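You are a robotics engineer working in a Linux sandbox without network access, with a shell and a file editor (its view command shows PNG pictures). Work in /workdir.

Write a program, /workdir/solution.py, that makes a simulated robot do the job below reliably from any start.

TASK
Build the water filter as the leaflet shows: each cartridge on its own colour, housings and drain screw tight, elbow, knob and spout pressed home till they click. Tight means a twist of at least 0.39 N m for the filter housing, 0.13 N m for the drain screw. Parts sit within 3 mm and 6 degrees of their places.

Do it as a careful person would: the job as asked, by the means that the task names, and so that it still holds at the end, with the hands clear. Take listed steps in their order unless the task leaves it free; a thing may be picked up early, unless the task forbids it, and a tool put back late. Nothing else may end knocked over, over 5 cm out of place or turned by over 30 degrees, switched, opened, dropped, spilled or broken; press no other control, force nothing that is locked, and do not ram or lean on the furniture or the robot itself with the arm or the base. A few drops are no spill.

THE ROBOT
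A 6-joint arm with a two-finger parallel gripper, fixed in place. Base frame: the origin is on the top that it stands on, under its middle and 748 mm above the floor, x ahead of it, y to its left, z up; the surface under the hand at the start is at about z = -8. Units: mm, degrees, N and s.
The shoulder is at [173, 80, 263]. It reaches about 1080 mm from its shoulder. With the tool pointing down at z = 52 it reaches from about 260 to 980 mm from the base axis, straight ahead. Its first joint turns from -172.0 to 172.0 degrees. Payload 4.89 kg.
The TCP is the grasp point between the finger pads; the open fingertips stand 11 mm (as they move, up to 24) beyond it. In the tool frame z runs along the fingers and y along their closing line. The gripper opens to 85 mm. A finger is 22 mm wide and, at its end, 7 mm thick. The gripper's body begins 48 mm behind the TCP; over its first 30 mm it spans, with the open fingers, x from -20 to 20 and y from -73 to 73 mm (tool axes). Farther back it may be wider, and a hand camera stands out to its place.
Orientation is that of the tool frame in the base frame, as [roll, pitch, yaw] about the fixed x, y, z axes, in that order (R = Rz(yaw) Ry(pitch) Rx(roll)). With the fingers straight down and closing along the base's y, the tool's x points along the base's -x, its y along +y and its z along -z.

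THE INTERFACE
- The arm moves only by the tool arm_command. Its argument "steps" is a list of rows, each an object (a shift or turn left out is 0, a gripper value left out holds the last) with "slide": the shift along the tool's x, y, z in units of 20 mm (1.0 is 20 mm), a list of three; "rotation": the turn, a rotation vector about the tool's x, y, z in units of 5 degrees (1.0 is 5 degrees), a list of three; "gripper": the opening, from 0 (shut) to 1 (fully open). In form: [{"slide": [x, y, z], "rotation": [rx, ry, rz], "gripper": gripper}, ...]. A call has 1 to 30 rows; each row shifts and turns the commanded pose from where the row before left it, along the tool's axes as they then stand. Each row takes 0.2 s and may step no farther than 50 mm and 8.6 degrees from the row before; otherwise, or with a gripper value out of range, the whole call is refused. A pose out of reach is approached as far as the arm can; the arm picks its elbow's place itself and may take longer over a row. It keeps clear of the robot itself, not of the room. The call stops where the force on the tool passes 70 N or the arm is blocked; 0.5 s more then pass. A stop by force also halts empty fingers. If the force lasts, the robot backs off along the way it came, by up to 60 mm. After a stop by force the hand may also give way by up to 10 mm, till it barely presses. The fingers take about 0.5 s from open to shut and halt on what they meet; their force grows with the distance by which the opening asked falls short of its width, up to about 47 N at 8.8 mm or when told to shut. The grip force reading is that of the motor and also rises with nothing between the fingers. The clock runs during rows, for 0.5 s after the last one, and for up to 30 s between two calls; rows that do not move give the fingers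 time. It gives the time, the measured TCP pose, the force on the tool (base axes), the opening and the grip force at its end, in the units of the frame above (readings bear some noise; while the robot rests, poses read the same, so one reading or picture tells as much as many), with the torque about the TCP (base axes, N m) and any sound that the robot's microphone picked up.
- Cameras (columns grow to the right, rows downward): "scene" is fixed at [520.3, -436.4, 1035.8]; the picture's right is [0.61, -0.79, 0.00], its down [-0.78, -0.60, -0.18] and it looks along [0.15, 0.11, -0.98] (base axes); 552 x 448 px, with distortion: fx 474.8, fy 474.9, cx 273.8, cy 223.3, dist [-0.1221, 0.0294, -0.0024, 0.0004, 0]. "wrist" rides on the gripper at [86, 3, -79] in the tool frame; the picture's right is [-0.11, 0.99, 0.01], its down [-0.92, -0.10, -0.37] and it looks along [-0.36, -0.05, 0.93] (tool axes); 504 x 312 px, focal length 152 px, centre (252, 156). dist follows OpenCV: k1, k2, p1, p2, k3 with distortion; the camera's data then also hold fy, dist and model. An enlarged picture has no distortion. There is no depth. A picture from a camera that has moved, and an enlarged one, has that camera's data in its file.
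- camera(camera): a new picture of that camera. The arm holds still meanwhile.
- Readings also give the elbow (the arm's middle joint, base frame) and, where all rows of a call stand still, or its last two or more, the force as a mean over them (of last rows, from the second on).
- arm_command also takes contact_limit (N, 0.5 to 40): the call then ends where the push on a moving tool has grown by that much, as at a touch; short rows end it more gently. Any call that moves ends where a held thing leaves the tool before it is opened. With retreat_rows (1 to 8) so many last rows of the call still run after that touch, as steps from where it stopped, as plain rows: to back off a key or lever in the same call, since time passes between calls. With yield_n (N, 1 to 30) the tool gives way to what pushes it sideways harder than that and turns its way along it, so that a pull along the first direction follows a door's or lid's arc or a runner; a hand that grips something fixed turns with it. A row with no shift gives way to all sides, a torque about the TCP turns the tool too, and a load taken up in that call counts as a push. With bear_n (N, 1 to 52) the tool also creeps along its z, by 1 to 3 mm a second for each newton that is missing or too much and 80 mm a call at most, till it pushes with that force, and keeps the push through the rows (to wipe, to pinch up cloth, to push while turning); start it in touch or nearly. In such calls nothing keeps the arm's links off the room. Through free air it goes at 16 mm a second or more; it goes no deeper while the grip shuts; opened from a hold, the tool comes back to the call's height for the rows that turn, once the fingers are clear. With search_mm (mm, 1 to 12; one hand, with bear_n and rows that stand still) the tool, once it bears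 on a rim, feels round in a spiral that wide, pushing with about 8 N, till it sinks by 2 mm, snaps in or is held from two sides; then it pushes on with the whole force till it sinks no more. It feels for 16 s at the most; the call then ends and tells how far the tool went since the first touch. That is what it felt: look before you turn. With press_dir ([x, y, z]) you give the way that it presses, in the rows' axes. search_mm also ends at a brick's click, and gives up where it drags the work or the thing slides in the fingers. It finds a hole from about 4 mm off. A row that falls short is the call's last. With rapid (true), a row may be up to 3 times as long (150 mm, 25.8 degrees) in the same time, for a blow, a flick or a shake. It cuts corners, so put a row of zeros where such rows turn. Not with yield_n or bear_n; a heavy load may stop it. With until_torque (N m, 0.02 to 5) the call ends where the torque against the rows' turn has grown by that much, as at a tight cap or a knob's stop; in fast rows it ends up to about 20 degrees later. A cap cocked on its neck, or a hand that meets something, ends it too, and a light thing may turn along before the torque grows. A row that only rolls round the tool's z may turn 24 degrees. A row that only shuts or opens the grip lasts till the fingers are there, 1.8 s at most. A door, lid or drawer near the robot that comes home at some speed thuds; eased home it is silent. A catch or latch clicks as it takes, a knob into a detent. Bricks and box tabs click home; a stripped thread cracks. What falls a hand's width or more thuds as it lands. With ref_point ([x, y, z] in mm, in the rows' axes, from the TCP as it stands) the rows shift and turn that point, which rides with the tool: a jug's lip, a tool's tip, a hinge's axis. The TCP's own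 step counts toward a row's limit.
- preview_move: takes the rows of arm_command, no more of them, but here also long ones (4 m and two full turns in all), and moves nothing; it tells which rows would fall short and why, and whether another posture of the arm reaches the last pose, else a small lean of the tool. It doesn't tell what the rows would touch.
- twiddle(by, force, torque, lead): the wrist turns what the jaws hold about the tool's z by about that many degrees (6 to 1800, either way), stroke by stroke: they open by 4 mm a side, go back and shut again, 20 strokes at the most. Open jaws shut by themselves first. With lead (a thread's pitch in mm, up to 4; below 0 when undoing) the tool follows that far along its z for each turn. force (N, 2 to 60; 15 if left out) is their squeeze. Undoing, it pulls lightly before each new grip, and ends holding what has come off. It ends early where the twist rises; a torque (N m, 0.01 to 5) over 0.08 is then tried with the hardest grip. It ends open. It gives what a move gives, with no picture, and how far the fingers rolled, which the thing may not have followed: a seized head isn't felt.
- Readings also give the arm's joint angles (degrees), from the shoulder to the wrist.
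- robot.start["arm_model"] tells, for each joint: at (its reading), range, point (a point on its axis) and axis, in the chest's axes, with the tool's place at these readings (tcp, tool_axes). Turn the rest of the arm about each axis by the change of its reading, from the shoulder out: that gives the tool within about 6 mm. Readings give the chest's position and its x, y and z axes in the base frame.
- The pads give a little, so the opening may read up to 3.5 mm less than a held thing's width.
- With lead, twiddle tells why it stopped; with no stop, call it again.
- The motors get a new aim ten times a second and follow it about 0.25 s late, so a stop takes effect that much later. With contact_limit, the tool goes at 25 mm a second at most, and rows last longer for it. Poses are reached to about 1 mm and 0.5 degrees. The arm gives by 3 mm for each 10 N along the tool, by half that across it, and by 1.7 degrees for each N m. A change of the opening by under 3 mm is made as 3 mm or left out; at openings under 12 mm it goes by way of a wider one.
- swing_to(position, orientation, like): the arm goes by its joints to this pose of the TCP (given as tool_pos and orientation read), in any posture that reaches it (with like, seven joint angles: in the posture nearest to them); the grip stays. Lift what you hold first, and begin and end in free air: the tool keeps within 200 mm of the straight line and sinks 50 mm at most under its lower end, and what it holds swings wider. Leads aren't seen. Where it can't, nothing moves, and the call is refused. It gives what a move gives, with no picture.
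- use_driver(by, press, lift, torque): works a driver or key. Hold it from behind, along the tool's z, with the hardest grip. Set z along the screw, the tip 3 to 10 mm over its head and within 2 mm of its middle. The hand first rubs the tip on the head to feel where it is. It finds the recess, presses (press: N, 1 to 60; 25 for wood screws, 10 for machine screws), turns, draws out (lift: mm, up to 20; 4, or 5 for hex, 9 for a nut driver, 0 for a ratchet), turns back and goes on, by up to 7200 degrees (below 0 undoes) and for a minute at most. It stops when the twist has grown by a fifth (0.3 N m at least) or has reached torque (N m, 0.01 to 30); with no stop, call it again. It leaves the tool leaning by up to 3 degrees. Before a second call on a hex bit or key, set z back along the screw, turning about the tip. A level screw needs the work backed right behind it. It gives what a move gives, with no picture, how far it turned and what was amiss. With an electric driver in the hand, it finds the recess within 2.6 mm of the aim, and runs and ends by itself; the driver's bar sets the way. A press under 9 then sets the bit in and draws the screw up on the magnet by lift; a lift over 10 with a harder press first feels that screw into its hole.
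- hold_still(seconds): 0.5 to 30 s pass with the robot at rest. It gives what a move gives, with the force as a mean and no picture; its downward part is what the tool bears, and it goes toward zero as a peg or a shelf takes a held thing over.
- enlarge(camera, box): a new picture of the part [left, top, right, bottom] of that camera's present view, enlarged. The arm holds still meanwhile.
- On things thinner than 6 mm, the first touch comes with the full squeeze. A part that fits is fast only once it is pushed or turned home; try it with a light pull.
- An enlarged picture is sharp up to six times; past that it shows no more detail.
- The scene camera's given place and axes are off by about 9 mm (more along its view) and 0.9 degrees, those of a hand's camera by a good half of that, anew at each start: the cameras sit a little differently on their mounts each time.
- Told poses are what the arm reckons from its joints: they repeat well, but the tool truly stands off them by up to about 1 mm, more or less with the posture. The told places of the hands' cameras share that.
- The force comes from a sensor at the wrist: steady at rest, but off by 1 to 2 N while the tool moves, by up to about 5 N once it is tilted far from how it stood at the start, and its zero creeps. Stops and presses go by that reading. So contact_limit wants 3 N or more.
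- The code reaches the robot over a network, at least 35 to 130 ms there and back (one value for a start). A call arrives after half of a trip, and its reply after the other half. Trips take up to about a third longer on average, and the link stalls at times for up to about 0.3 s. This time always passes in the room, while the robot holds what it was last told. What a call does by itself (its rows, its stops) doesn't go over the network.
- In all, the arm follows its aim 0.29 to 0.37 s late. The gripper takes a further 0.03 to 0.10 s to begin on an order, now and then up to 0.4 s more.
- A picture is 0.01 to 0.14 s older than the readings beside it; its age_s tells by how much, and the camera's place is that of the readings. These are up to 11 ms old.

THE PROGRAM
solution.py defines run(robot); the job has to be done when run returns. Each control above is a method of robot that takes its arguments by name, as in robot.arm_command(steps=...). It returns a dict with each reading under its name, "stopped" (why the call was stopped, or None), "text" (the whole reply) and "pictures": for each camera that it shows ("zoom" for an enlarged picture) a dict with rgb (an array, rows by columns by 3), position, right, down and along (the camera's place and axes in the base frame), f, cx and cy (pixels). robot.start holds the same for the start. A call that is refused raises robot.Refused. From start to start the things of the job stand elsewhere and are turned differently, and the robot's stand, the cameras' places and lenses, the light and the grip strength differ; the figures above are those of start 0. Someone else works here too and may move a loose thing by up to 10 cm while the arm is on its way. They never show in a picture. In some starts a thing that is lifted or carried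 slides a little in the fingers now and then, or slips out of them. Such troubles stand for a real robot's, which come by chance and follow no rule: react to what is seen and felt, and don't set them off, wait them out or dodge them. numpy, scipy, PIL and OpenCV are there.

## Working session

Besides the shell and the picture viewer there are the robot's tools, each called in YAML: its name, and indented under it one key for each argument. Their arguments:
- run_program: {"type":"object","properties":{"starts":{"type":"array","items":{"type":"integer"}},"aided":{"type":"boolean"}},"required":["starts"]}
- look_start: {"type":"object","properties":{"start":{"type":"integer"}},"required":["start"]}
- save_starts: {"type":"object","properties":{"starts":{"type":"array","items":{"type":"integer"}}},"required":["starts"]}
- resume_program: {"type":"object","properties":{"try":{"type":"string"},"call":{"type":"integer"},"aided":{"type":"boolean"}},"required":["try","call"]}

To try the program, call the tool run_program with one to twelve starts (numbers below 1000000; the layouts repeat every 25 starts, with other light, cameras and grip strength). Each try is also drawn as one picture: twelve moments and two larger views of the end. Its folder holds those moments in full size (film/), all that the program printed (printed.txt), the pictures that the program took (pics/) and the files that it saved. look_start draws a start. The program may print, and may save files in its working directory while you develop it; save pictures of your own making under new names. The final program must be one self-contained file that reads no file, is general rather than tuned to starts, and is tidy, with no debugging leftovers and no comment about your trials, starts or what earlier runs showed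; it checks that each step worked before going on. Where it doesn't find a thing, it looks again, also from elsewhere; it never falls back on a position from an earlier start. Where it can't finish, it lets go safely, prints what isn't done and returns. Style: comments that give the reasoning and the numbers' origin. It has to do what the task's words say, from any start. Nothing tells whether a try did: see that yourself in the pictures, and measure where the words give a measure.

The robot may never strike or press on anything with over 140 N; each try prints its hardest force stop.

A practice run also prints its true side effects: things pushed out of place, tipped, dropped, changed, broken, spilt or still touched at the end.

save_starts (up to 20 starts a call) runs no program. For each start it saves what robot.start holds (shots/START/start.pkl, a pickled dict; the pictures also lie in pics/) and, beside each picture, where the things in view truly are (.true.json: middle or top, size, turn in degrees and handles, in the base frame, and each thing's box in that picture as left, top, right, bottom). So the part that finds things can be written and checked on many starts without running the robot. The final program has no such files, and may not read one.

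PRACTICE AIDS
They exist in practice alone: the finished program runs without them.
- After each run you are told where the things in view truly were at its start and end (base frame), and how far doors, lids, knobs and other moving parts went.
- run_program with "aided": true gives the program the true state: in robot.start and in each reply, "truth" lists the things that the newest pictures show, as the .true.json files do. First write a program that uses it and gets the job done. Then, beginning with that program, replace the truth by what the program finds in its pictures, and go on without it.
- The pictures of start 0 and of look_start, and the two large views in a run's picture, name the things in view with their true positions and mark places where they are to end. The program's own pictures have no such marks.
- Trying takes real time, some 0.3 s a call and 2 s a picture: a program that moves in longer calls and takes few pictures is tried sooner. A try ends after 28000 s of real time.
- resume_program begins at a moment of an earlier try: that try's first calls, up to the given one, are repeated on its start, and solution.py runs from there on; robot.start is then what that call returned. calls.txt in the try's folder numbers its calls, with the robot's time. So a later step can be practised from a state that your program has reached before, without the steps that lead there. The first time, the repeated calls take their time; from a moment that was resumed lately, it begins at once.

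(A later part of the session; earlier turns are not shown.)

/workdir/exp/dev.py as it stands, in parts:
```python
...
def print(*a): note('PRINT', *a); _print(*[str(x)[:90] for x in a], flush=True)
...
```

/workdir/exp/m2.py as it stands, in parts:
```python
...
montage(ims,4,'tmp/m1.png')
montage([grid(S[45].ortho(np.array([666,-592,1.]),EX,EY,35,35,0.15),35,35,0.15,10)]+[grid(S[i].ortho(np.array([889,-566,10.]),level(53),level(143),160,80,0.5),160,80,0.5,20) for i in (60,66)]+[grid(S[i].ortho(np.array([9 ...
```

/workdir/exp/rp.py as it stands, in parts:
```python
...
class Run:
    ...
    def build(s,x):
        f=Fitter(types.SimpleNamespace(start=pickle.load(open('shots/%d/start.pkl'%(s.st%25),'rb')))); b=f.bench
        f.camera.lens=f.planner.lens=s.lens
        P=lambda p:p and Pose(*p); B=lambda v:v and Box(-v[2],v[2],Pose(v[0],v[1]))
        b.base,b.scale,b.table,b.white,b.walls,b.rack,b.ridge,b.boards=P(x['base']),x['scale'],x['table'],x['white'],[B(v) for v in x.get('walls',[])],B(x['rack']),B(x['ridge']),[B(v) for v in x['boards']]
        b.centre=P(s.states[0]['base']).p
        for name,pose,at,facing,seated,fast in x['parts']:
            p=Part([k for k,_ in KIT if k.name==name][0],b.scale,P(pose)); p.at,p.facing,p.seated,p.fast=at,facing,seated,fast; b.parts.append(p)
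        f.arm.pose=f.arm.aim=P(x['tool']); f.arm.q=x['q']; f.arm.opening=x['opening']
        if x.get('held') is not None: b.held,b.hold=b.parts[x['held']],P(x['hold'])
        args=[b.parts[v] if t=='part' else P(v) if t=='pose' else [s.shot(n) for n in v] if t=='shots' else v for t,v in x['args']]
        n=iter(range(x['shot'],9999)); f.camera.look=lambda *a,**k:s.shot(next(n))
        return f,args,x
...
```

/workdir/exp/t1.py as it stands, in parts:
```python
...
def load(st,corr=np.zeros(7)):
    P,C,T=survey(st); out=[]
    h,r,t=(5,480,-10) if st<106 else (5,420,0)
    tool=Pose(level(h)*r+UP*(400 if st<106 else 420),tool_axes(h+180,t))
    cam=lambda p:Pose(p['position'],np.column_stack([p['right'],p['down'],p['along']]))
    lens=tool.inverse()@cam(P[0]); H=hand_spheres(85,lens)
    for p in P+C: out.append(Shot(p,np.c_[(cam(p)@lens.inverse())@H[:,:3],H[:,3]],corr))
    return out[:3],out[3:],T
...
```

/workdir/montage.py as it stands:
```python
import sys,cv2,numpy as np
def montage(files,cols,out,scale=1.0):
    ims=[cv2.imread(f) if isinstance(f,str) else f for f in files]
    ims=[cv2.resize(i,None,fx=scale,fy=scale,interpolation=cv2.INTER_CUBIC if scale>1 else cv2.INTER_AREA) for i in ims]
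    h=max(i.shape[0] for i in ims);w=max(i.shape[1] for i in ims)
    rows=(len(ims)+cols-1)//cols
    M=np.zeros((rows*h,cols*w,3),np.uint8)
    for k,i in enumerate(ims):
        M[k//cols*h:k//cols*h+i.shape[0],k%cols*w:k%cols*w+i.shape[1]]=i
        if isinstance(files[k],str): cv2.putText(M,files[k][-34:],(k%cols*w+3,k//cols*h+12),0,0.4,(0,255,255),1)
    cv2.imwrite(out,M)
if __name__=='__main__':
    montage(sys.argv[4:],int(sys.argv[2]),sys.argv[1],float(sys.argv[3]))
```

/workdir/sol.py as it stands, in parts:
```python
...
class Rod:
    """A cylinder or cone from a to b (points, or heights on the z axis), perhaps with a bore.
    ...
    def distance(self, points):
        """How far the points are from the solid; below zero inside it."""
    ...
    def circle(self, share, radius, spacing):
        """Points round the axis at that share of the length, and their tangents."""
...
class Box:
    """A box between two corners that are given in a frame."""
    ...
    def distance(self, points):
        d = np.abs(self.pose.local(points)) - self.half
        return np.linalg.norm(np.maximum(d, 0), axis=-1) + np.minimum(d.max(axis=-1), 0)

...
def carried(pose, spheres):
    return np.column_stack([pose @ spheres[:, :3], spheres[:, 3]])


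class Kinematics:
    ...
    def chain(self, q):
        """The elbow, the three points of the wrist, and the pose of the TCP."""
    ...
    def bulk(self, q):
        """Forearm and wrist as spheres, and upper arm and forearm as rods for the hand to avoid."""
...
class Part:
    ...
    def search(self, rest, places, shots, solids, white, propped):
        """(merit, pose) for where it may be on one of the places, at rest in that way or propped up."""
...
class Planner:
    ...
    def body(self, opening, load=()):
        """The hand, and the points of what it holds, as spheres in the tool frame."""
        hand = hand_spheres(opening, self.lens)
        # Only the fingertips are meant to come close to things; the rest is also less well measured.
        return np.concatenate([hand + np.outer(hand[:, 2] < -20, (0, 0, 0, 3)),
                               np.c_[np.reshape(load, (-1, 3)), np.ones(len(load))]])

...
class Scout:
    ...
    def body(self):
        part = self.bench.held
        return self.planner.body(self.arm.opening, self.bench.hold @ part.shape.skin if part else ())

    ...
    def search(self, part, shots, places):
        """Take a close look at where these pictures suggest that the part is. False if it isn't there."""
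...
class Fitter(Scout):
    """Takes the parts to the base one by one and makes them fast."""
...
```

run_program:
  starts: [0]
  aided: true

```text
start 0: the program ran to its end; ended at 52 s after 500 calls; force stops 0; side effects: none; picture: runs/026_start0/film.png
truly, at the start (base frame, mm): filter base middle [732.0, -354.0, 17.0], turned -43.0 degrees; seal ring middle [530.0, -347.0, 7.0], turned 141.0 degrees; core tube middle [856.0, -679.0, 52.0], turned -34.0 degrees; sediment cartridge middle [529.0, -32.0, 40.0], turned -97.0 degrees; seal ring middle [577.0, -432.0, 7.0], turned 115.0 degrees; core tube middle [900.0, -621.0, 52.0], turned 95.0 degrees; carbon cartridge middle [466.0, -232.0, 40.0], turned 50.0 degrees; seal ring middle [634.0, -506.0, 7.0], turned 124.0 degrees; core tube middle [945.0, -563.0, 52.0], turned -8.0 degrees; resin cartridge middle [671.0, -160.0, 40.0], turned -80.0 degrees; filter housing middle [594.0, -202.0, 22.0], turned -141.0 degrees; filter housing middle [360.0, -251.0, 21.0], turned -91.0 degrees; filter housing middle [807.0, -218.0, 22.0], turned 110.0 degrees; inlet elbow middle [666.0, -592.0, 0.0], turned 105.0 degrees; drain screw middle [491.0, -467.0, 5.0], turned -41.0 degrees; flow knob middle [593.0, -673.0, 7.0], turned 101.0 degrees
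truly, at the end (base frame, mm): filter base middle [732.0, -354.0, 17.0], turned -43.0 degrees; seal ring middle [530.0, -347.0, 7.0], turned 141.0 degrees; core tube middle [856.0, -679.0, 52.0], turned -34.0 degrees; sediment cartridge middle [529.0, -32.0, 40.0], turned -97.0 degrees; seal ring middle [577.0, -432.0, 7.0], turned 115.0 degrees; core tube middle [900.0, -621.0, 52.0], turned 95.0 degrees; carbon cartridge middle [466.0, -232.0, 40.0], turned 50.0 degrees; seal ring middle [634.0, -506.0, 7.0], turned 124.0 degrees; core tube middle [945.0, -563.0, 52.0], turned -8.0 degrees; resin cartridge middle [671.0, -160.0, 40.0], turned -80.0 degrees; filter housing middle [594.0, -202.0, 22.0], turned -141.0 degrees; filter housing middle [360.0, -251.0, 21.0], turned -91.0 degrees; filter housing middle [807.0, -218.0, 22.0], turned 110.0 degrees; inlet elbow middle [666.0, -592.0, 0.0], turned 105.0 degrees; drain screw middle [491.0, -467.0, 5.0], turned -41.0 degrees; flow knob middle [593.0, -673.0, 7.0], turned 101.0 degrees
axes)", 'would fall short': "row 28, 29, 30 (row 28: the arm would meet the robot's body; short by 4.0 mm and 1.0 degrees; no clear posture reaches the last pose from here; it does with the tool turned by [6.0, 14.0, 0.0] degrees about the base axes)", 'truth': [{'name': 'filter base', 'centre': [732.0, -354.0, 17.0], 'size': [283.0, 141.0, 50.0], 'yaw': -43.0, 'tilt': 0, 'foot_top_z': [-8.0, 42.0]}, {'name': 'seal ring', 'centre': [530.0, -347.0, 7.0], 'size': [61.0, 61.0, 5.0], 'yaw': 141.0, 'tilt': 0, 'foot_top_z': [4.0, 10.0]}, {'name': 'core tube', 'centre': [856.0, -679.0, 52.0], 'size': [14.0, 14.0, 112.0], 'yaw': -34.0, 'tilt': 0, 'foot_top_z': [-4.0, 108.0]}, {'name': 'sediment cartridge', 'centre': [529.0, -32.0, 40.0],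 'size': [42.0, 42.0, 96.0], 'yaw': -97.0, 'tilt': 0, 'foot_top_z': [-8.0, 88.0]}, {'name': 'seal ring', 'centre': [577.0, -432.0, 7.0], 'size': [61.0, 61.0, 5.0], 'yaw': 115.0, 'tilt': 0, 'foot_top_z': [4.0, 10.0]}, {'name': 'core tube', 'centre': [900.0, -621.0, 52.0], 'size': [14.0, 14.0, 112.0], 'yaw': 95.0, 'tilt': 0, 'foot_top_z': [-4.0, 108.0]}, {'name': 'carbon cartridge', 'centre': [466.0, -232.0, 40.0], 'size': [42.0, 42.0, 96.0], 'yaw': 50.0, 'tilt': 0, 'foot_top_z': [-8.0, 88.0]}, {'name': 'seal ring', 'centre': [634.0, -506.0, 7.0], 'size': [61.0, 61.0, 5.0], 'yaw': 124.0, 'tilt': 0, 'foot_top_z': [4.0, 10.0]}, {'name': 'core tube', 'centre': [945.0, -563.0, 52.0], 'size': [14.0, 14.0, 112.0], 'yaw': -8.0, 'tilt': 0, 'foot_top_z': [-4.0, 108.0]}, {'name': 'resin cartridge', 'centre': [671.0, -160.0, 40.0], 'size': [42.0, 42.0, 96.0], 'yaw': -80.0, 'tilt': 0, 'foot_top_z': [-8.0, 88.0]}, {'name': 'filter housing', 'centre': [594.0, -202.0, 22.0], 'size': [60.0, 60.0, 130.0], 'yaw': -141.0, 'tilt': 90, 'foot_top_z': [-8.0, 51.0]}, {'name': 'filter housing', 'centre': [360.0, -251.0, 21.0], 'size': [60.0, 60.0, 130.0], 'yaw': -91.0, 'tilt': 90, 'foot_top_z': [-9.0, 52.0]}, {'name': 'filter housing', 'centre': [807.0, -218.0, 22.0], 'size': [60.0, 60.0, 130.0], 'yaw': 110.0, 'tilt': 90, 'foot_top_z': [-8.0, 51.0]}, {'name': 'inlet elbow', 'centre': [666.0, -592.0, 0.0], 'size': [34.0, 18.0, 40.0], 'yaw': 105.0, 'tilt': 90, 'foot_top_z': [-11.0, 11.0]}, {'name': 'drain screw', 'centre': [491.0, -467.0, 5.0], 'size': [23.0, 23.0, 27.0], 'yaw': -41.0, 'tilt': 0, 'foot_top_z': [-8.0, 19.0]}, {'name': 'flow knob', 'centre': [593.0, -673.0, 7.0], 'size': [28.0, 28.0, 31.0], 'yaw': 101.0, 'tilt': 0, 'foot_top_z': [-8.0, 23.0]}]}
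```

```bash
cd /workdir && export OMP_NUM_THREADS=1 OPENBLAS_NUM_THREADS=1
cat > tmp/a.py <<'EOF'
import sys,re; sys.path+=['exp']
from rp import *
import collections
out=pickle.load(open('runs/026_start0/prev.pkl','rb'))
f=Fitter(types.SimpleNamespace(start=pickle.load(open('shots/0/start.pkl','rb')))); K=f.arm.kinematics; f.bench.table=-8
print(K.origin,K.offset,K.shoulder_offset,K.fore_offset)
C=collections.Counter(); body=f.body()
def gaps(q):
    pose=K.chain(q)[1]; b=carried(pose,body); arm,links=K.bulk(q)
    (elbow,first,second,third),_=K.chain(q)
    foot=Rod((60,0,0),(60,0,350),90)
    g=lambda s,S:(s.distance(S[:,:3])-S[:,3]).min()
    return np.array([g(links[0],b),g(links[1],b),g(foot,b),g(foot,arm),g(Box((-160,-160,-20),(160,160,0)),b),g(Box((-160,-160,-20),(160,160,0)),arm),g(links[0],arm[-12:])])
ok=[]
for qs,t in out:
    m=re.search(r'\(row (\d+): ([^;]*);',t)
    C[m and m.group(2)]+=1
    n=int(m.group(1)) if m else 31
    ok+=list(qs[:n])
    if m and 'reach' not in m.group(2):
        q=qs[n]; ch,p=K.chain(q); print(m.group(2)[-12:],q.round(),gaps(q).round(),ch[1].round(),ch[3].round(),p.p.round())
print(C)
G=np.array([gaps(q) for q in ok[::2]]); print(G.min(0))
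EOF
python3 tmp/a.py | cut -c1-220 | (head -50; echo ...; tail -3)
```

```text
[ 60.    0.1 263.1] 134.02878 137.98009 6.952300000000032
robot's body [-110.   -0.  129.  128.   90.  -46.] [252.  80. 229. 161. 305. 414. 168.] [ -38. -288.  446.] [  48. -426.  446.] [  48. -426.  204.]
robot's body [-109.  -15.  136.   89.   83. -132.] [ 79.  84.  91. 126. 212. 404. 142.] [  -7. -216.  470.] [  85. -337.  416.] [ 158. -224.  214.]
robot's body [-116.   13.  118.   97.   61.    5.] [227.  89. 275. 203. 285. 414. 210.] [-105. -355.  423.] [ -27. -485.  367.] [ 130. -429.  191.]
robot's body [-115.   32.  108.  108.   66.   -3.] [296.  88. 339. 231. 311. 370. 235.] [-133. -436.  321.] [ -54. -566.  268.] [  86. -502.   81.]
robot's body [-118.   47.  137.  209.   52.  103.] [204.  75. 271. 142. 261. 132. 144.] [ -65. -250.  160.] [   4. -390.  201.] [  98. -529.   26.]
robot's body [-111.   24.  125.  143.   86.   13.] [288.  78. 290. 178. 273. 318. 184.] [ -71. -351.  317.] [  11. -490.  306.] [  38. -474.   66.]
robot's body [ 27.  32. 160. 208. 115.  55.] [106.  57. 123.   7. 103. 186.   5.] [186.  72. 241.] [213. 229. 270.] [317. 166.  60.]
robot's body [-109.   24.  116.  116.   96.  131.] [319.  81. 304. 208. 252. 370. 213.] [ -74. -401.  346.] [  15. -529.  305.] [  26. -428.   86.]
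robot's body [-22.  25. 151. 127. 130. -28.] [118.  43.  -7.  61.  46. 222.  52.] [252. -69. 257.] [360.  25. 181.] [171. -66.  60.]
robot's body [-112.   45.  141.  236.  110. -151.] [148.  45. 226. 120. 245. 140. 101.] [ -31. -241.  173.] [  62. -349.  249.] [ -79. -479.  101.]
robot's body [-93. -31. 156.  85.  46.  32.] [ 26.  91.  89.   6. 225. 293.  38.] [  61. -101.  403.] [ 183. -185.  339.] [358. -84. 205.]
robot's body [-110.   23.  126.  134.   65.  -94.] [301.  85. 310. 176. 264. 320. 181.] [ -58. -351.  319.] [  29. -485.  293.] [ 145. -468.   81.]
robot's body [-109.   26.  129.  161.   77.  -65.] [290.  76. 313. 163. 270. 284. 169.] [ -49. -333.  287.] [  38. -469.  296.] [  83. -506.   61.]
robot's body [ 33. -32. 148. 102. 113. -57.] [ 66.  55.  29.  62. 200. 388.  79.] [163.  76. 454.] [174. 236. 429.] [181. 126. 214.]
robot's body [-93.   5. 156. 154.  84.  37.] [124.  76. 120.  14.  76. 269.  23.] [  59. -166.  317.] [ 181. -271.  305.] [ 210. -244.   66.]
robot's body [-110.   23.  126.  131.   68.   15.] [256.  85. 281. 173. 243. 316. 178.] [ -59. -347.  316.] [  29. -479.  284.] [ 137. -442.   71.]
robot's body [-111.   30.  132.  171.   76.  101.] [273.  74. 324. 156. 279. 252. 160.] [ -56. -314.  262.] [  27. -452.  279.] [  68. -511.   47.]
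robot's body [-97.  18. 129.  93.  85.  -2.] [135.  84. 132. 160. 114. 317. 172.] [  26. -343.  341.] [ 146. -416.  260.] [ 191. -226.  118.]
robot's body [-69. -11. 152. 107. 107. 143.] [ 74.  79.  30.  26. 105. 290.  51.] [ 125. -150.  374.] [ 273. -183.  318.] [162. -86. 126.]
robot's body [-108.   -3.  139.  136.   90.  -91.] [209.  78. 208. 107. 226. 363. 119.] [ -12. -241.  404.] [  78. -375.  404.] [  78. -375.  162.]
robot's body [-112.   28.  120.  107.   99.  -22.] [234.  81. 219. 198. 171. 324. 202.] [ -85. -380.  305.] [   5. -497.  239.] [  29. -336.   60.]
robot's body [ -27.   38.  160.  208.  107. -122.] [108.  60. 114.   5. 110. 177.   7.] [190. -58. 224.] [335.  11. 242.] [341. -72.  15.]
robot's body [-111.   23.  132.  148.   88. -146.] [281.  76. 265. 149. 210. 281. 152.] [ -52. -309.  296.] [  31. -447.  282.] [  53. -420.   43.]
robot's body [ -92.   10.  148.  123.   82. -158.] [125.  83.  82.  59.  60. 251.  70.] [  61. -218.  319.] [ 185. -303.  261.] [ 223. -166.   65.]
robot's body [-111.   39.  146.  196.  126.   63.] [189.  50. 192.  97. 121. 161.  92.] [ -16. -222.  201.] [  69. -359.  220.] [ -78. -344.   28.]
robot's body [-101.   18.  156.  155.   96.  -18.] [112.  72.  53.  29.  36. 226.  24.] [  33. -173.  277.] [ 139. -291.  245.] [ 129. -211.   17.]
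robot's body [-114.  -31.  137.  106.   90.  -42.] [135.  83.  91. 137. 290. 473. 135.] [   1. -149.  521.] [  77. -292.  521.] [  77. -292.  279.]
robot's body [-112.    1.  132.  146.   87.  101.] [284.  77. 290. 144. 325. 388. 155.] [ -44. -275.  423.] [  37. -413.  446.] [  28. -471.  211.]
robot's body [-110.   15.  144.  152.  108.  -66.] [214.  69. 171.  86. 128. 265.  91.] [ -17. -237.  305.] [  70. -373.  292.] [  11. -319.   63.]
robot's body [-110.   -5.  128.  107.  102.   86.] [190.  80. 174. 163. 248. 433. 171.] [ -34. -276.  469.] [  52. -410.  439.] [  28. -326.  213.]
robot's body [-95.  32. 151. 177. 126. -77.] [178.  53. 117.  66.  69. 188.  54.] [  49. -204.  232.] [ 167. -314.  221.] [  29. -281.   25.]
robot's body [-50. -43. 141.  76.  94. -22.] [ 30.  79.   7. 121. 244. 450. 123.] [128. -71. 519.] [285. -61. 482.] [214.  -5. 258.]
robot's body [-94.   8. 141.  99.  85.  -6.] [ 65.  84.  77.  98.  94. 273. 115.] [  50. -261.  346.] [ 173. -334.  270.] [ 205. -151.  115.]
robot's body [-108.   -4.  131.  124.   71.  -83.] [233.  85. 251. 148. 297. 415. 157.] [ -22. -269.  451.] [  67. -404.  446.] [ 144. -417.  217.]
robot's body [-113.   30.  105.   88.   77.    9.] [259.  85. 298. 239. 258. 410. 242.] [-124. -455.  356.] [ -33. -567.  283.] [  83. -429.  122.]
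robot's body [-115.   38.   91.   96.   86.   -4.] [324.  84. 395. 253. 350. 443. 254.] [-175. -513.  348.] [ -96. -643.  293.] [ -23. -532.   91.]
robot's body [-99.  21. 138. 112. 101. -17.] [127.  80. 100. 122.  57. 262. 128.] [  23. -292.  294.] [ 138. -378.  221.] [ 119. -198.   59.]
robot's body [ 30. -36. 143. 101. 104.  76.] [ 82.  80.  50.  95. 235. 435. 102.] [166.  68. 489.] [190. 227. 477.] [195. 164. 244.]
robot's body [-100.   21.  143.  136.  105.  106.] [185.  74. 120. 101.  63. 252. 101.] [  23. -261.  284.] [ 134. -369.  238.] [  90. -253.   31.]
robot's body [-113.   32.  117.  120.  110.  122.] [321.  77. 271. 208. 198. 316. 210.] [ -99. -395.  285.] [ -16. -525.  237.] [ -50. -390.   38.]
robot's body [-120.   47.  136.  204.   61.   76.] [217.  75. 282. 153. 254. 136. 150.] [ -81. -255.  163.] [ -18. -399.  200.] [  43. -526.    4.]
robot's body [-62. -43. 150.  89.  81.  26.] [  8.  84.  32.  60. 195. 391.  69.] [105. -70. 458.] [262. -94. 427.] [261. -12. 200.]
robot's body [-107.   28.  150.  184.   85.  104.] [183.  70. 207.  73. 142. 204.  64.] [   4. -208.  248.] [  97. -340.  259.] [ 109. -372.   20.]
robot's body [-78. -55. 156. 103.  71.  92.] [ 37.  87.  76.  35. 231. 385.  32.] [ 74. -34. 433.] [ 219. -106.  437.] [299. -98. 208.]
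robot's body [-116.   15.  123.  137.   90.  -97.] [322.  78. 322. 185. 304. 373. 193.] [ -96. -340.  385.] [ -24. -485.  385.] [ -24. -485.  143.]
robot's body [-110.   24.  140.  135.  129.  -48.] [218.  54. 133. 116.  81. 246. 115.] [ -28. -268.  276.] [  62. -393.  227.] [ -49. -256.   62.]
robot's body [-59.  53. 140. 218. 146.  60.] [177.  14. 216. 117. 150. 105. 136.] [ 196. -216.  138.] [ 351. -229.  181.] [ 208. -381.   60.]
robot's body [-93.  30. 150. 164. 119. -58.] [190.  63. 109.  76.  47. 199.  61.] [  56. -215.  241.] [ 178. -318.  215.] [  65. -256.   10.]
robot's body [-110.   28.  133.  175.   93.   -7.] [268.  69. 278. 152. 242. 259. 157.] [ -46. -312.  271.] [  40. -447.  296.] [   8. -499.   61.]
...
robot's body [-111.   22.  116.  118.   96.  -26.] [283.  81. 277. 208. 277. 379. 213.] [ -87. -393.  362.] [  -2. -527.  326.] [   5. -436.  102.]
Counter({None: 366, "the arm would meet the robot's body": 134})
[ 14.1  10.4 -11.8 -17.9  -7.1  55.2   5.2]
```

```bash
cd /workdir && ls runs/025_start219/pics runs/025_start219/film; python3 -c "
import pickle
s=pickle.load(open('shots/0/start.pkl','rb')); print(s['arm_model']); print([k for k in s])"
```

```text
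runs/025_start219/film:
00_0s.png
01_31s.png
02_90s.png
03_113s.png
04_143s.png
05_190s.png
06_238s.png
07_299s.png
08_379s.png
09_444s.png
10_559s.png
11_657s.png

runs/025_start219/pics:
441_wrist.json
441_wrist.png
442_zoom.json
442_zoom.png
443_scene.json
443_scene.png
{'at': [-54.61, 9.51, 0.0, 109.54, 119.04, 89.99, -54.63], 'range': [[-170.0, 170.0], [-95.0, 112.0], [0.0, 0.0], [2.0, 164.0], [-66.0, 273.0], [-170.0, 170.0], [-175.0, 175.0]], 'point': [[60.0, 0.0, 0.0], [172.5, 79.9, 0.0], [172.5, 79.9, 0.0], [106.4, -53.2, 419.2], [304.8, -332.6, 228.9], [408.4, -259.0, 228.9], [466.3, -340.5, 128.9]], 'axis': [[0.0, 0.0, 1.0], [0.8152, 0.5791, 0.0], [0.0, 0.0, 0.0], [0.8152, 0.5791, 0.0], [-0.8152, -0.5791, 0.0], [-0.5791, 0.8152, 0.0001], [0.0002, 0.0002, -1.0]], 'slides': [False, False, False, False, False, False, False], 'tcp': [466.3, -340.5, -13.2], 'tool_axes': [[-1.0, -0.0004, -0.0002], [-0.0004, 1.0, 0.0002], [0.0002, 0.0002, -1.0]]}
['stopped', 'text', 'time', 'tool_pos', 'orientation', 'contact_force', 'wrist_torque', 'grip_width', 'grasp_force', 'joint angles', 'elbow', 'chest position', 'chest axes', 'pictures', 'arm_model']
```

View /workdir/runs/025_start219/film.png

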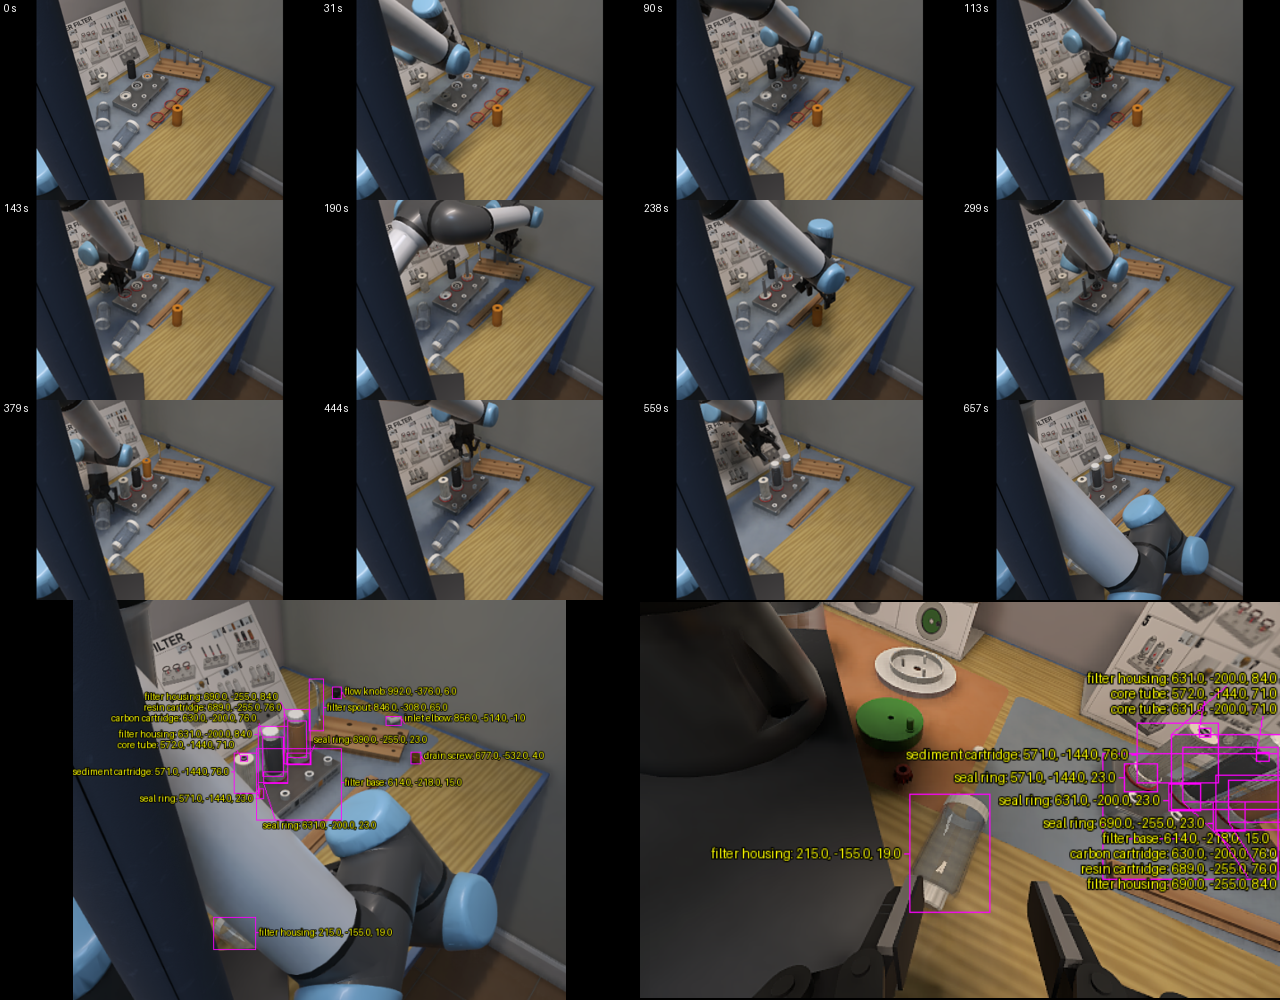

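```bash
cd /workdir && export OMP_NUM_THREADS=1 OPENBLAS_NUM_THREADS=1
cat > tmp/a.py <<'EOF'
import sys,re; sys.path+=['exp']
from rp import *
out=pickle.load(open('runs/026_start0/prev.pkl','rb'))
f=Fitter(types.SimpleNamespace(start=pickle.load(open('shots/0/start.pkl','rb')))); K=f.arm.kinematics; f.bench.table=-8
body=f.body()
ok=[];bad=[]
for qs,t in out:
    m=re.search(r'\(row (\d+): ([^;]*); short by ([\d.]+)',t)
    n=int(m.group(1)) if m else 31
    ok+=list(qs[max(n-4,0):n])
    if m: bad.append(np.r_[qs[n],float(m.group(3))])
ok=np.array(ok);bad=np.array(bad)
im=np.full((900,1400,3),255,'u1')
for k,(i,j) in enumerate([(0,1),(0,2)]):
  for Q,c in ((ok,(0,160,0)),(bad,(0,0,255))):
    for q in Q:
        if q[0]<-60: cv2.circle(im,(int(700*k+(q[i]+130)*9),int(800-(q[j]+(60 if j==1 else -40))*6)),3,c,-1)
  for x in range(-130,-59,10): cv2.putText(im,str(x),(700*k+(x+130)*9,880),0,0.5,(0,0,0)); cv2.line(im,(700*k+(x+130)*9,0),(700*k+(x+130)*9,860),(200,200,200))
cv2.imwrite('tmp/m2.png',im)
for s in range(0,25,2):
    st=pickle.load(open('shots/%d/start.pkl'%s,'rb')); print(s,np.round(st['pictures']['scene']['position']),st['tool_pos'])
EOF
python3 tmp/a.py
```

```text
0 [ 520. -436. 1036.] [466.1, -340.5, 249.8]
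2 [-270. -260. 1101.] [549.5, 26.5, 306.1]
4 [ 395. -630. 1027.] [245.1, -431.9, 290.1]
6 [-436.   49.  871.] [510.3, 187.6, 309.9]
8 [-193. -384. 1216.] [604.5, 85.6, 295.0]
10 [ 455. -312. 1120.] [295.6, -466.3, 311.5]
12 [ 554. -655. 1322.] [335.7, -335.3, 344.6]
14 [ 227. -645.  562.] [422.7, -296.2, 281.3]
16 [ 406. -415. 1043.] [362.4, -350.5, 318.8]
18 [ 522. -398. 1024.] [466.1, -56.5, 252.6]
20 [-147.  -10.  707.] [314.5, -390.1, 347.3]
22 [  59. -648.  565.] [469.4, -240.8, 274.7]
24 [ 322. -505.  985.] [417.5, -164.4, 338.9]
```

View /workdir/tmp/m2.png

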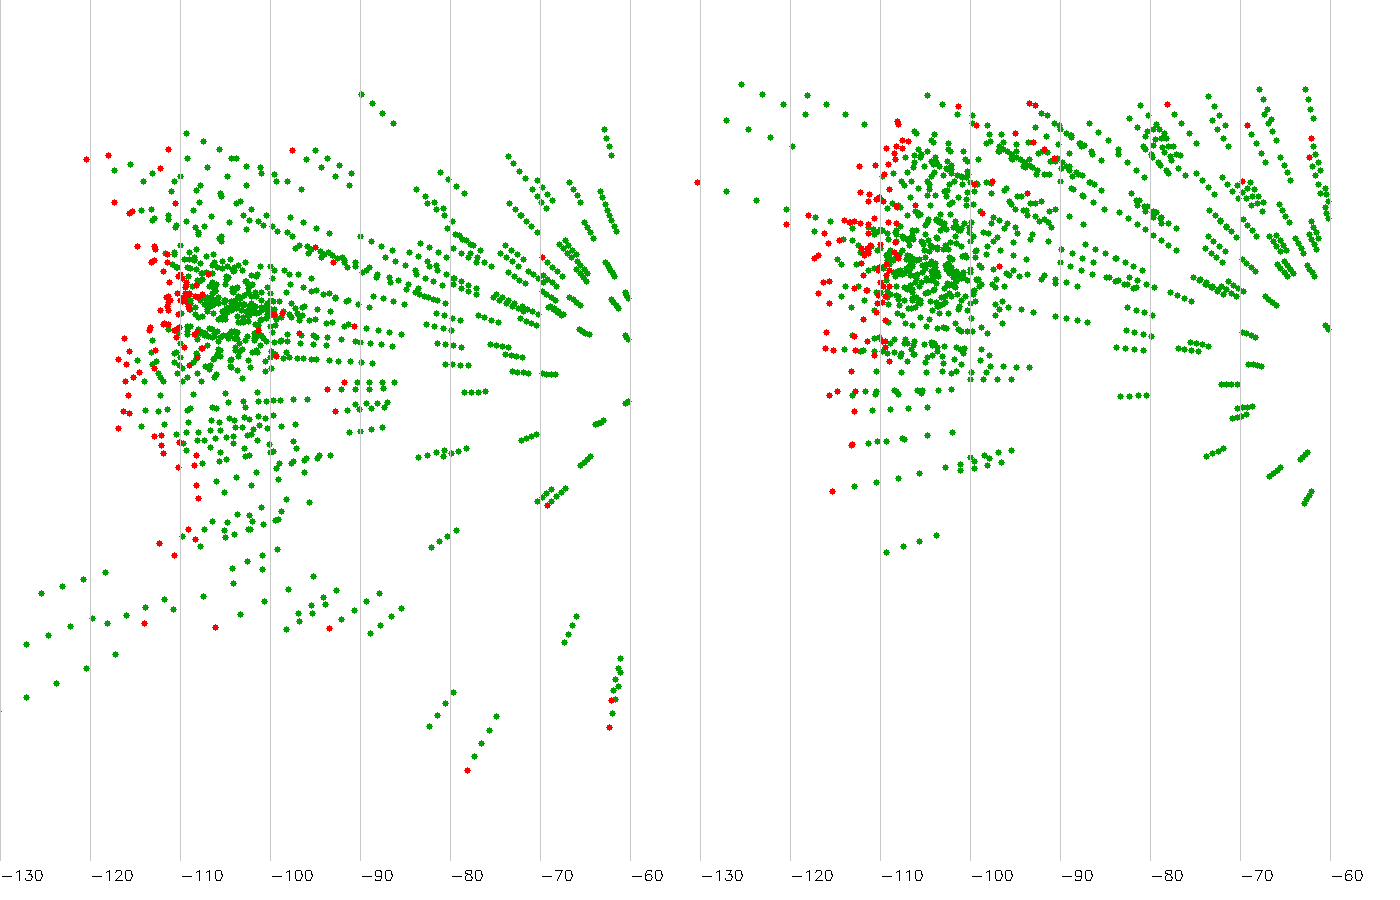

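```bash
cd /workdir && export OMP_NUM_THREADS=1 OPENBLAS_NUM_THREADS=1
cat > tmp/a.py <<'EOF'
import sys,re; sys.path+=['exp']
from rp import *
out=pickle.load(open('runs/026_start0/prev.pkl','rb'))
f=Fitter(types.SimpleNamespace(start=pickle.load(open('shots/0/start.pkl','rb')))); K=f.arm.kinematics; f.bench.table=-8
body=f.body()
ok=[];bad=[]
for qs,t in out:
    m=re.search(r'\(row (\d+): ([^;]*); short by ([\d.]+)',t)
    n=int(m.group(1)) if m else 31
    ok+=list(qs[max(n-5,0):n])
    if m: bad.append(np.r_[qs[n],float(m.group(3))])
def feat(q):
    (e,a,b,c),p=K.chain(q[:6]); 
    return np.r_[np.hypot(*p.p[:2]),p.p[2],np.hypot(*(p.p-100*p.z)[:2]),np.hypot(*c[:2]),np.hypot(*a[:2]),a[2]]
for q in sorted(bad,key=lambda q:feat(q)[0]):
    if q[0]>-105: print(q.round(),feat(q).round(),K.chain(q[:6])[1].p.round())
im=np.full((900,1000,3),255,'u1')
for Q,c in ((ok,(0,160,0)),(bad,(0,0,255))):
    for q in Q:
        p=K.chain(q[:6])[1].p
        if q[0]>-105 and q[2]<155: cv2.circle(im,(int(450-p[1]),int(700-p[0])),3,c,-1)
cv2.rectangle(im,(290,540),(610,860),(0,0,0)); cv2.circle(im,(450,640),90,(0,0,0))
cv2.imwrite('tmp/m2.png',im)
EOF
python3 tmp/a.py
```

```text
[-22.  25. 151. 127. 130. -28.   8.] [183.  60. 250. 361. 262. 257.] [171. -66.  60.]
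[-69. -11. 152. 107. 107. 143.   9.] [183. 126. 243. 328. 195. 374.] [162. -86. 126.]
[ 46. -20. 149.  96. 128. -44.  11.] [192. 201. 226. 300. 205. 416.] [169.  90. 201.]
[ -1. -22. 160. 111. 146. -58.   8.] [201. 200. 217. 287. 164. 367.] [189. -69. 200.]
[ 10. -19. 157. 107. 144. -53.   4.] [208. 200. 225. 295. 182. 373.] [205. -37. 200.]
[-70.  30. 143. 127. 123. -29.  12.] [211.  28. 287. 398. 287. 241.] [ 125. -171.   28.]
[-50. -43. 141.  76.  94. -22.  18.] [214. 258. 245. 291. 146. 519.] [214.  -5. 258.]
[ 33. -32. 148. 102. 113. -57.  16.] [221. 214. 247. 293. 180. 454.] [181. 126. 214.]
[ 29.  18. 151. 135. 124. 128.   6.] [229.  59. 274. 356. 258. 281.] [214.  81.  59.]
[-99.  21. 138. 112. 101. -17.  13.] [231.  59. 301. 402. 293. 294.] [ 119. -198.   59.]
[ 28. -38. 149. 103.  95. 144.   4.] [239. 206. 256. 279. 161. 459.] [157. 181. 206.]
[-101.   18.  156.  155.   96.  -18.    7.] [247.  17. 278. 322. 176. 277.] [ 129. -211.   17.]
[-58. -56. 155.  98.  90. 152.   5.] [248. 200. 248. 248.  88. 442.] [245. -42. 200.]
[ -28.  -55.  153.   99.   90. -127.   14.] [253. 209. 253. 253. 101. 451.] [248.  51. 209.]
[ 30. -36. 143. 101. 104.  76.   8.] [254. 244. 270. 296. 179. 489.] [195. 164. 244.]
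[-94.   8. 141.  99.  85.  -6.   6.] [255. 115. 297. 376. 266. 346.] [ 205. -151.  115.]
[-62. -43. 150.  89.  81.  26.   9.] [261. 200. 265. 278. 126. 458.] [261. -12. 200.]
[-93.  30. 150. 164. 119. -58.  18.] [264.  10. 303. 364. 222. 241.] [  65. -256.   10.]
[-100.   21.  143.  136.  105.  106.   16.] [269.  31. 320. 393. 262. 284.] [  90. -253.   31.]
[-16. -34. 145.  82.  73.  13.   4.] [272. 222. 281. 312. 187. 473.] [214. 168. 222.]
[ -92.   10.  148.  123.   82. -158.   10.] [278.  65. 304. 355. 226. 319.] [ 223. -166.   65.]
[-95.  32. 151. 177. 126. -77.   5.] [282.  25. 307. 356. 210. 232.] [  29. -281.   25.]
[ -91.   19.  147.  130.   81. -161.    8.] [288.  33. 316. 368. 242. 285.] [ 230. -173.   33.]
[-99.  14. 152. 162. 110. 103.   5.] [290.  60. 311. 344. 197. 295.] [  67. -282.   60.]
[-97.  18. 129.  93.  85.  -2.   3.] [296. 118. 350. 441. 344. 341.] [ 191. -226.  118.]
[ -62.  -48.  147.   91.   75. -107.   10.] [300. 240. 287. 273. 116. 485.] [298. -32. 240.]
[-78. -55. 156. 103.  71.  92.   6.] [315. 208. 285. 244.  82. 433.] [299. -98. 208.]
[-93.   5. 156. 154.  84.  37.   9.] [322.  66. 323. 326. 176. 317.] [ 210. -244.   66.]
[ 30. -31. 153. 137. 100.  24.   5.] [328. 215. 307. 280. 165. 419.] [247. 216. 215.]
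[ -27.   38.  160.  208.  107. -122.    5.] [348.  15. 341. 336. 199. 224.] [341. -72.  15.]
[ 27.  32. 160. 208. 115.  55.   6.] [357.  60. 334. 313. 199. 241.] [317. 166.  60.]
[-93. -31. 156.  85.  46.  32.   4.] [367. 205. 312. 261. 118. 403.] [358. -84. 205.]
[ 17.  57. 155. 262. 125.  22.  14.] [426. 110. 364. 296. 208. 161.] [413. 103. 110.]
[-57.  53. 141. 210. 121. -98.   9.] [431. -37. 419. 415. 281. 138.] [ 284. -323.  -37.]
[-59.  53. 140. 218. 146.  60.  12.] [434.  60. 415. 419. 292. 138.] [ 208. -381.   60.]
[ -23.   71.  148.  263.  111. -157.   12.] [448.   8. 391. 323. 214.  98.] [ 436. -104.    8.]
[  0.  57. 153. 238.  53. -49.  16.] [486.  34. 422. 335. 219. 158.] [395. 284.  34.]
[-97.  48. 143. 227.  83. -14.   8.] [505.  24. 448. 368. 241. 162.] [ 162. -478.   24.]
[-43.  67. 143. 234.  44. -56.  15.] [530. -22. 463. 373. 243.  90.] [530. -19. -22.]
```

View /workdir/tmp/m2.png

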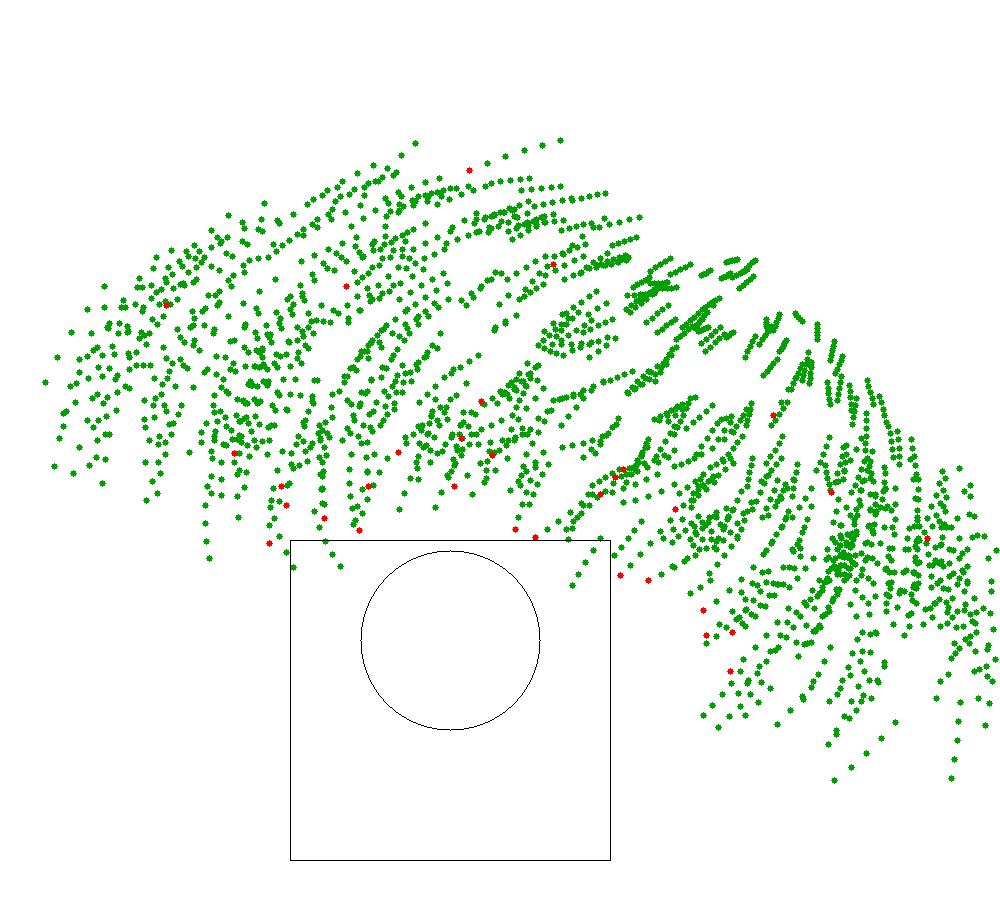

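```bash
cd /workdir && export OMP_NUM_THREADS=1 OPENBLAS_NUM_THREADS=1
cat > tmp/a.py <<'EOF'
import sys,re; sys.path+=['exp']
from rp import *
from scipy.optimize import differential_evolution
out=pickle.load(open('runs/026_start0/prev.pkl','rb'))
f=Fitter(types.SimpleNamespace(start=pickle.load(open('shots/0/start.pkl','rb')))); K=f.arm.kinematics; f.bench.table=-8
body=f.body()
Q=[];Y=[]
for qs,t in out:
    m=re.search(r'\(row (\d+): ([^;]*); short by ([\d.]+)',t)
    n=int(m.group(1)) if m else 31
    Q+=[qs[n-1]];Y+=[1]
    if m: Q.append(qs[n]);Y.append(-1)
Y=np.array(Y)
H=np.array([carried(K.chain(q)[1],body)[::3] for q in Q]); A=[K.bulk(q)[0] for q in Q]; n=min(map(len,A)); A=np.array([a[-n:] for a in A])
L=np.array([[ (l.distance(h[:,:3])-h[:,3]).min() for l in K.bulk(q)[1]]+[(K.bulk(q)[1][0].distance(a[-12:,:3])-48).min()] for q,h,a in zip(Q,H,A)])
S=np.concatenate([H,A],1)
def parts(x):
    g=lambda s:(s.distance(S[...,:3])-S[...,3]).min(1)
    return np.c_[g(Rod((x[0],x[1],0),(x[0],x[1],2000),x[2])),g(Rod((x[3],0,0),(x[3],0,x[4]),x[5])),g(Box((-x[6],-x[7],-50),(x[6],x[7],x[8]))),L[:,0]-x[9],L[:,1]-x[10],L[:,2]-x[11]]
def loss(x): 
    g=parts(x).min(1); return np.sum(np.sqrt(np.maximum(-g*Y+2,0)))
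r=differential_evolution(loss,[(-300,0),(-500,-100),(10,150),(0,80),(100,450),(60,200),(150,300),(150,400),(0,150),(0,80),(0,50),(0,60)],maxiter=90,popsize=10,seed=0,polish=False)
print(r.x,r.fun); P=parts(r.x); g=P.min(1)
for q,y,p in zip(Q,Y,P):
    if p.min()*y<-3: print(y,q.round(),p.round())
print(np.bincount(P[Y<0].argmin(1)))
EOF
time python3 tmp/a.py
```

```text
[ -85.9 -168.1   36.5   71.5  190.    91.2  192.9  217.1    3.7   31.9    8.     3.1] 296.1044467525237
1 [  -6.    8.  160.  167.   90. -109.] [180.  71.  87. 102.  77.  -4.]
1 [-113.   13.  117.   98.   63.    2.] [ -8. 293. 242. 202.  99. 208.]
1 [-112.   31.  108.  109.   67.   -6.] [ -3. 338. 265. 266.  98. 231.]
-1 [-109.   24.  116.  116.   96.  131.] [  4. 303. 198. 287.  83. 210.]
1 [-23.  24. 150. 127. 128. -29.] [244.  -3.  41.  93.  39.  57.]
-1 [-110.   23.  126.  134.   65.  -94.] [  3. 261. 216. 269.  98. 178.]
-1 [-109.   26.  129.  161.   77.  -65.] [  4. 229. 218. 277.  87. 166.]
1 [ 30. -31. 146. 102. 112. -57.] [ -5.  57. 201.  42.  49.  83.]
-1 [-93.   5. 156. 154.  84.  37.] [ 40. 100.  50. 100.  85.  20.]
-1 [-97.  18. 129.  93.  85.  -2.] [ 48. 132.  96. 104.  86. 168.]
-1 [-69. -11. 152. 107. 107. 143.] [107.  18. 109.  42.  76.  48.]
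-1 [ -27.   38.  160.  208.  107. -122.] [198.   5.  79. 103.  56.   3.]
-1 [ -92.   10.  148.  123.   82. -158.] [51. 75. 60. 93. 91. 67.]
1 [-111.  -28.  135.  107.   90.  -42.] [-11. 199. 278. 116.  85. 138.]
-1 [-95.  32. 151. 177. 126. -77.] [ 36.  73.  19. 161.  45.  51.]
-1 [-94.   8. 141.  99.  85.  -6.] [ 57.  73.  90.  34.  87. 112.]
-1 [-108.   -4.  131.  124.   71.  -83.] [  8. 265. 262. 201.  96. 154.]
-1 [-99.  21. 138. 112. 101. -17.] [ 42.  97.  37.  95.  80. 125.]
-1 [-100.   21.  143.  136.  105.  106.] [ 38. 116.  37. 153.  76.  97.]
1 [-62. -42. 149.  90.  81.  23.] [111.  50. 191. -10.  87.  73.]
-1 [-78. -55. 156. 103.  71.  92.] [107. 108. 212.   5.  96.  29.]
1 [-48.  42. 155. 153. 136. -37.] [164. -19.  -3. 114.  39.  25.]
1 [-113.   15.  122.  137.   90.  -95.] [ -8. 299. 261. 294.  85. 192.]
-1 [-110.   24.  140.  135.  129.  -48.] [  3. 139.  45. 189.  46. 112.]
-1 [-59.  53. 140. 218. 146.  60.] [186. 110.  86. 169.   6. 133.]
-1 [-108.   18.  131.   91.   81.    4.] [  9. 117. 100.  95.  88. 161.]
-1 [ -28.  -55.  153.   99.   90. -127.] [139.  41. 194.   9.  84.  46.]
-1 [ -23.   71.  148.  263.  111. -157.] [216.   6.  42.  74.  22.  27.]
-1 [-109.   24.  126.  168.  110.   36.] [  6. 255. 279. 288.  62. 184.]
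1 [-106.   23.  151.  174.   90.   15.] [ -4.  91.  82. 148.  75.  50.]
1 [-112.   10.  115.  106.   72.    5.] [ -6. 322. 285. 230.  95. 215.]
1 [-112.    5.  126.  115.   63.   12.] [ -6. 292. 254. 202. 100. 178.]
-1 [-70.  30. 143. 127. 123. -29.] [144.  50.  10. 129.  48.  95.]
1 [-112.   11.  132.  140.   72.   66.] [ -7. 239. 213. 240.  94. 148.]
1 [-108.  -18.  136.  114.   78.   25.] [ -9. 207. 240. 133.  93. 135.]
-1 [-109.   24.  115.  115.   85.  -13.] [  4. 284. 228. 241.  89. 213.]
-1 [-57.  53. 141. 210. 121. -98.] [186.  97.  57. 189.  45. 120.]
-1 [-109.   25.  124.  114.   81.  -17.] [  4. 218. 137. 189.  91. 184.]
-1 [-109.   22.  113.  130.   97.  -55.] [  7. 333. 295. 328.  81. 220.]
1 [-106.   14.  151.  173.  125.  -99.] [ -4. 108. 109. 158.  48.  48.]
1 [-115.   13.  130.  137.   72. -108.] [-14. 252. 218. 245.  95. 159.]
-1 [  0.  57. 153. 238.  53. -49.] [258.   8.  95.  92.  84.  50.]
-1 [ 28. -38. 149. 103.  95. 144.] [  3. 101. 192.  47.  82.  71.]
-1 [-99.  14. 152. 162. 110. 103.] [ 19. 101.  52. 146.  65.  41.]
1 [-114.   10.  115.  116.   88. -160.] [-12. 342. 288. 295.  87. 214.]
1 [-110.  -16.  144.  136.   70.  -63.] [-15. 191. 247. 149.  96.  90.]
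1 [-114.    2.  124.   98.   77. -135.] [-12. 214. 222. 168.  91. 187.]
-1 [-110.   23.  116.  106.   93.  -21.] [  4. 253. 189. 218.  83. 210.]
1 [-113.   17.  133.  146.   85.  -99.] [ -9. 224. 180. 244.  86. 145.]
-1 [-109.   12.  142.  154.   90.  -92.] [  6. 173. 139. 201.  81. 103.]
-1 [-109.   26.  127.  157.   68.  -69.] [  5. 242. 238. 284.  93. 174.]
1 [-78.   8. 148.  96.  78.   7.] [ 99.  27. 104.  -6.  91.  77.]
-1 [-110.   27.  123.  130.  113.  132.] [  3. 270. 154. 287.  72. 188.]
1 [-112.    7.  131.  107.   89.  -25.] [ -5. 165. 135. 126.  86. 156.]
-1 [ 29.  18. 151. 135. 124. 128.] [269.  26.  40. 109.  64.  48.]
-1 [-108.  -10.  130.  116.   86. -104.] [ 10. 227. 251. 174.  89. 159.]
-1 [-16. -34. 145.  82.  73.  13.] [125.  70. 198.   6.  90.  96.]
-1 [-109.   24.  128.  124.  102.  110.] [  6. 206.  97. 221.  79. 167.]
-1 [-43.  67. 143. 234.  44. -56.] [195.  47.  39. 135.  90. 101.]
-1 [-109.   23.  120.  139.   83. -108.] [  5. 295. 252. 312.  88. 200.]
1 [ 57.  32. 147. 127. 124. 157.] [275.   0.  -6. 130.  66.  73.]
1 [-114.    5.  126.  115.   61. -107.] [-11. 281. 264. 219. 101. 178.]
-1 [-97.  48. 143. 227.  83. -14.] [ 38. 102.  97. 162.  71. 106.]
-1 [-58. -56. 155.  98.  90. 152.] [118.  69. 187.   6.  84.  38.]
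-1 [ -91.   19.  147.  130.   81. -161.] [ 61.  87.  26. 118.  91.  74.]
[102   8   8  11   2   3]
real	1m13.435s
user	0m58.527s
sys	0m14.704s
```

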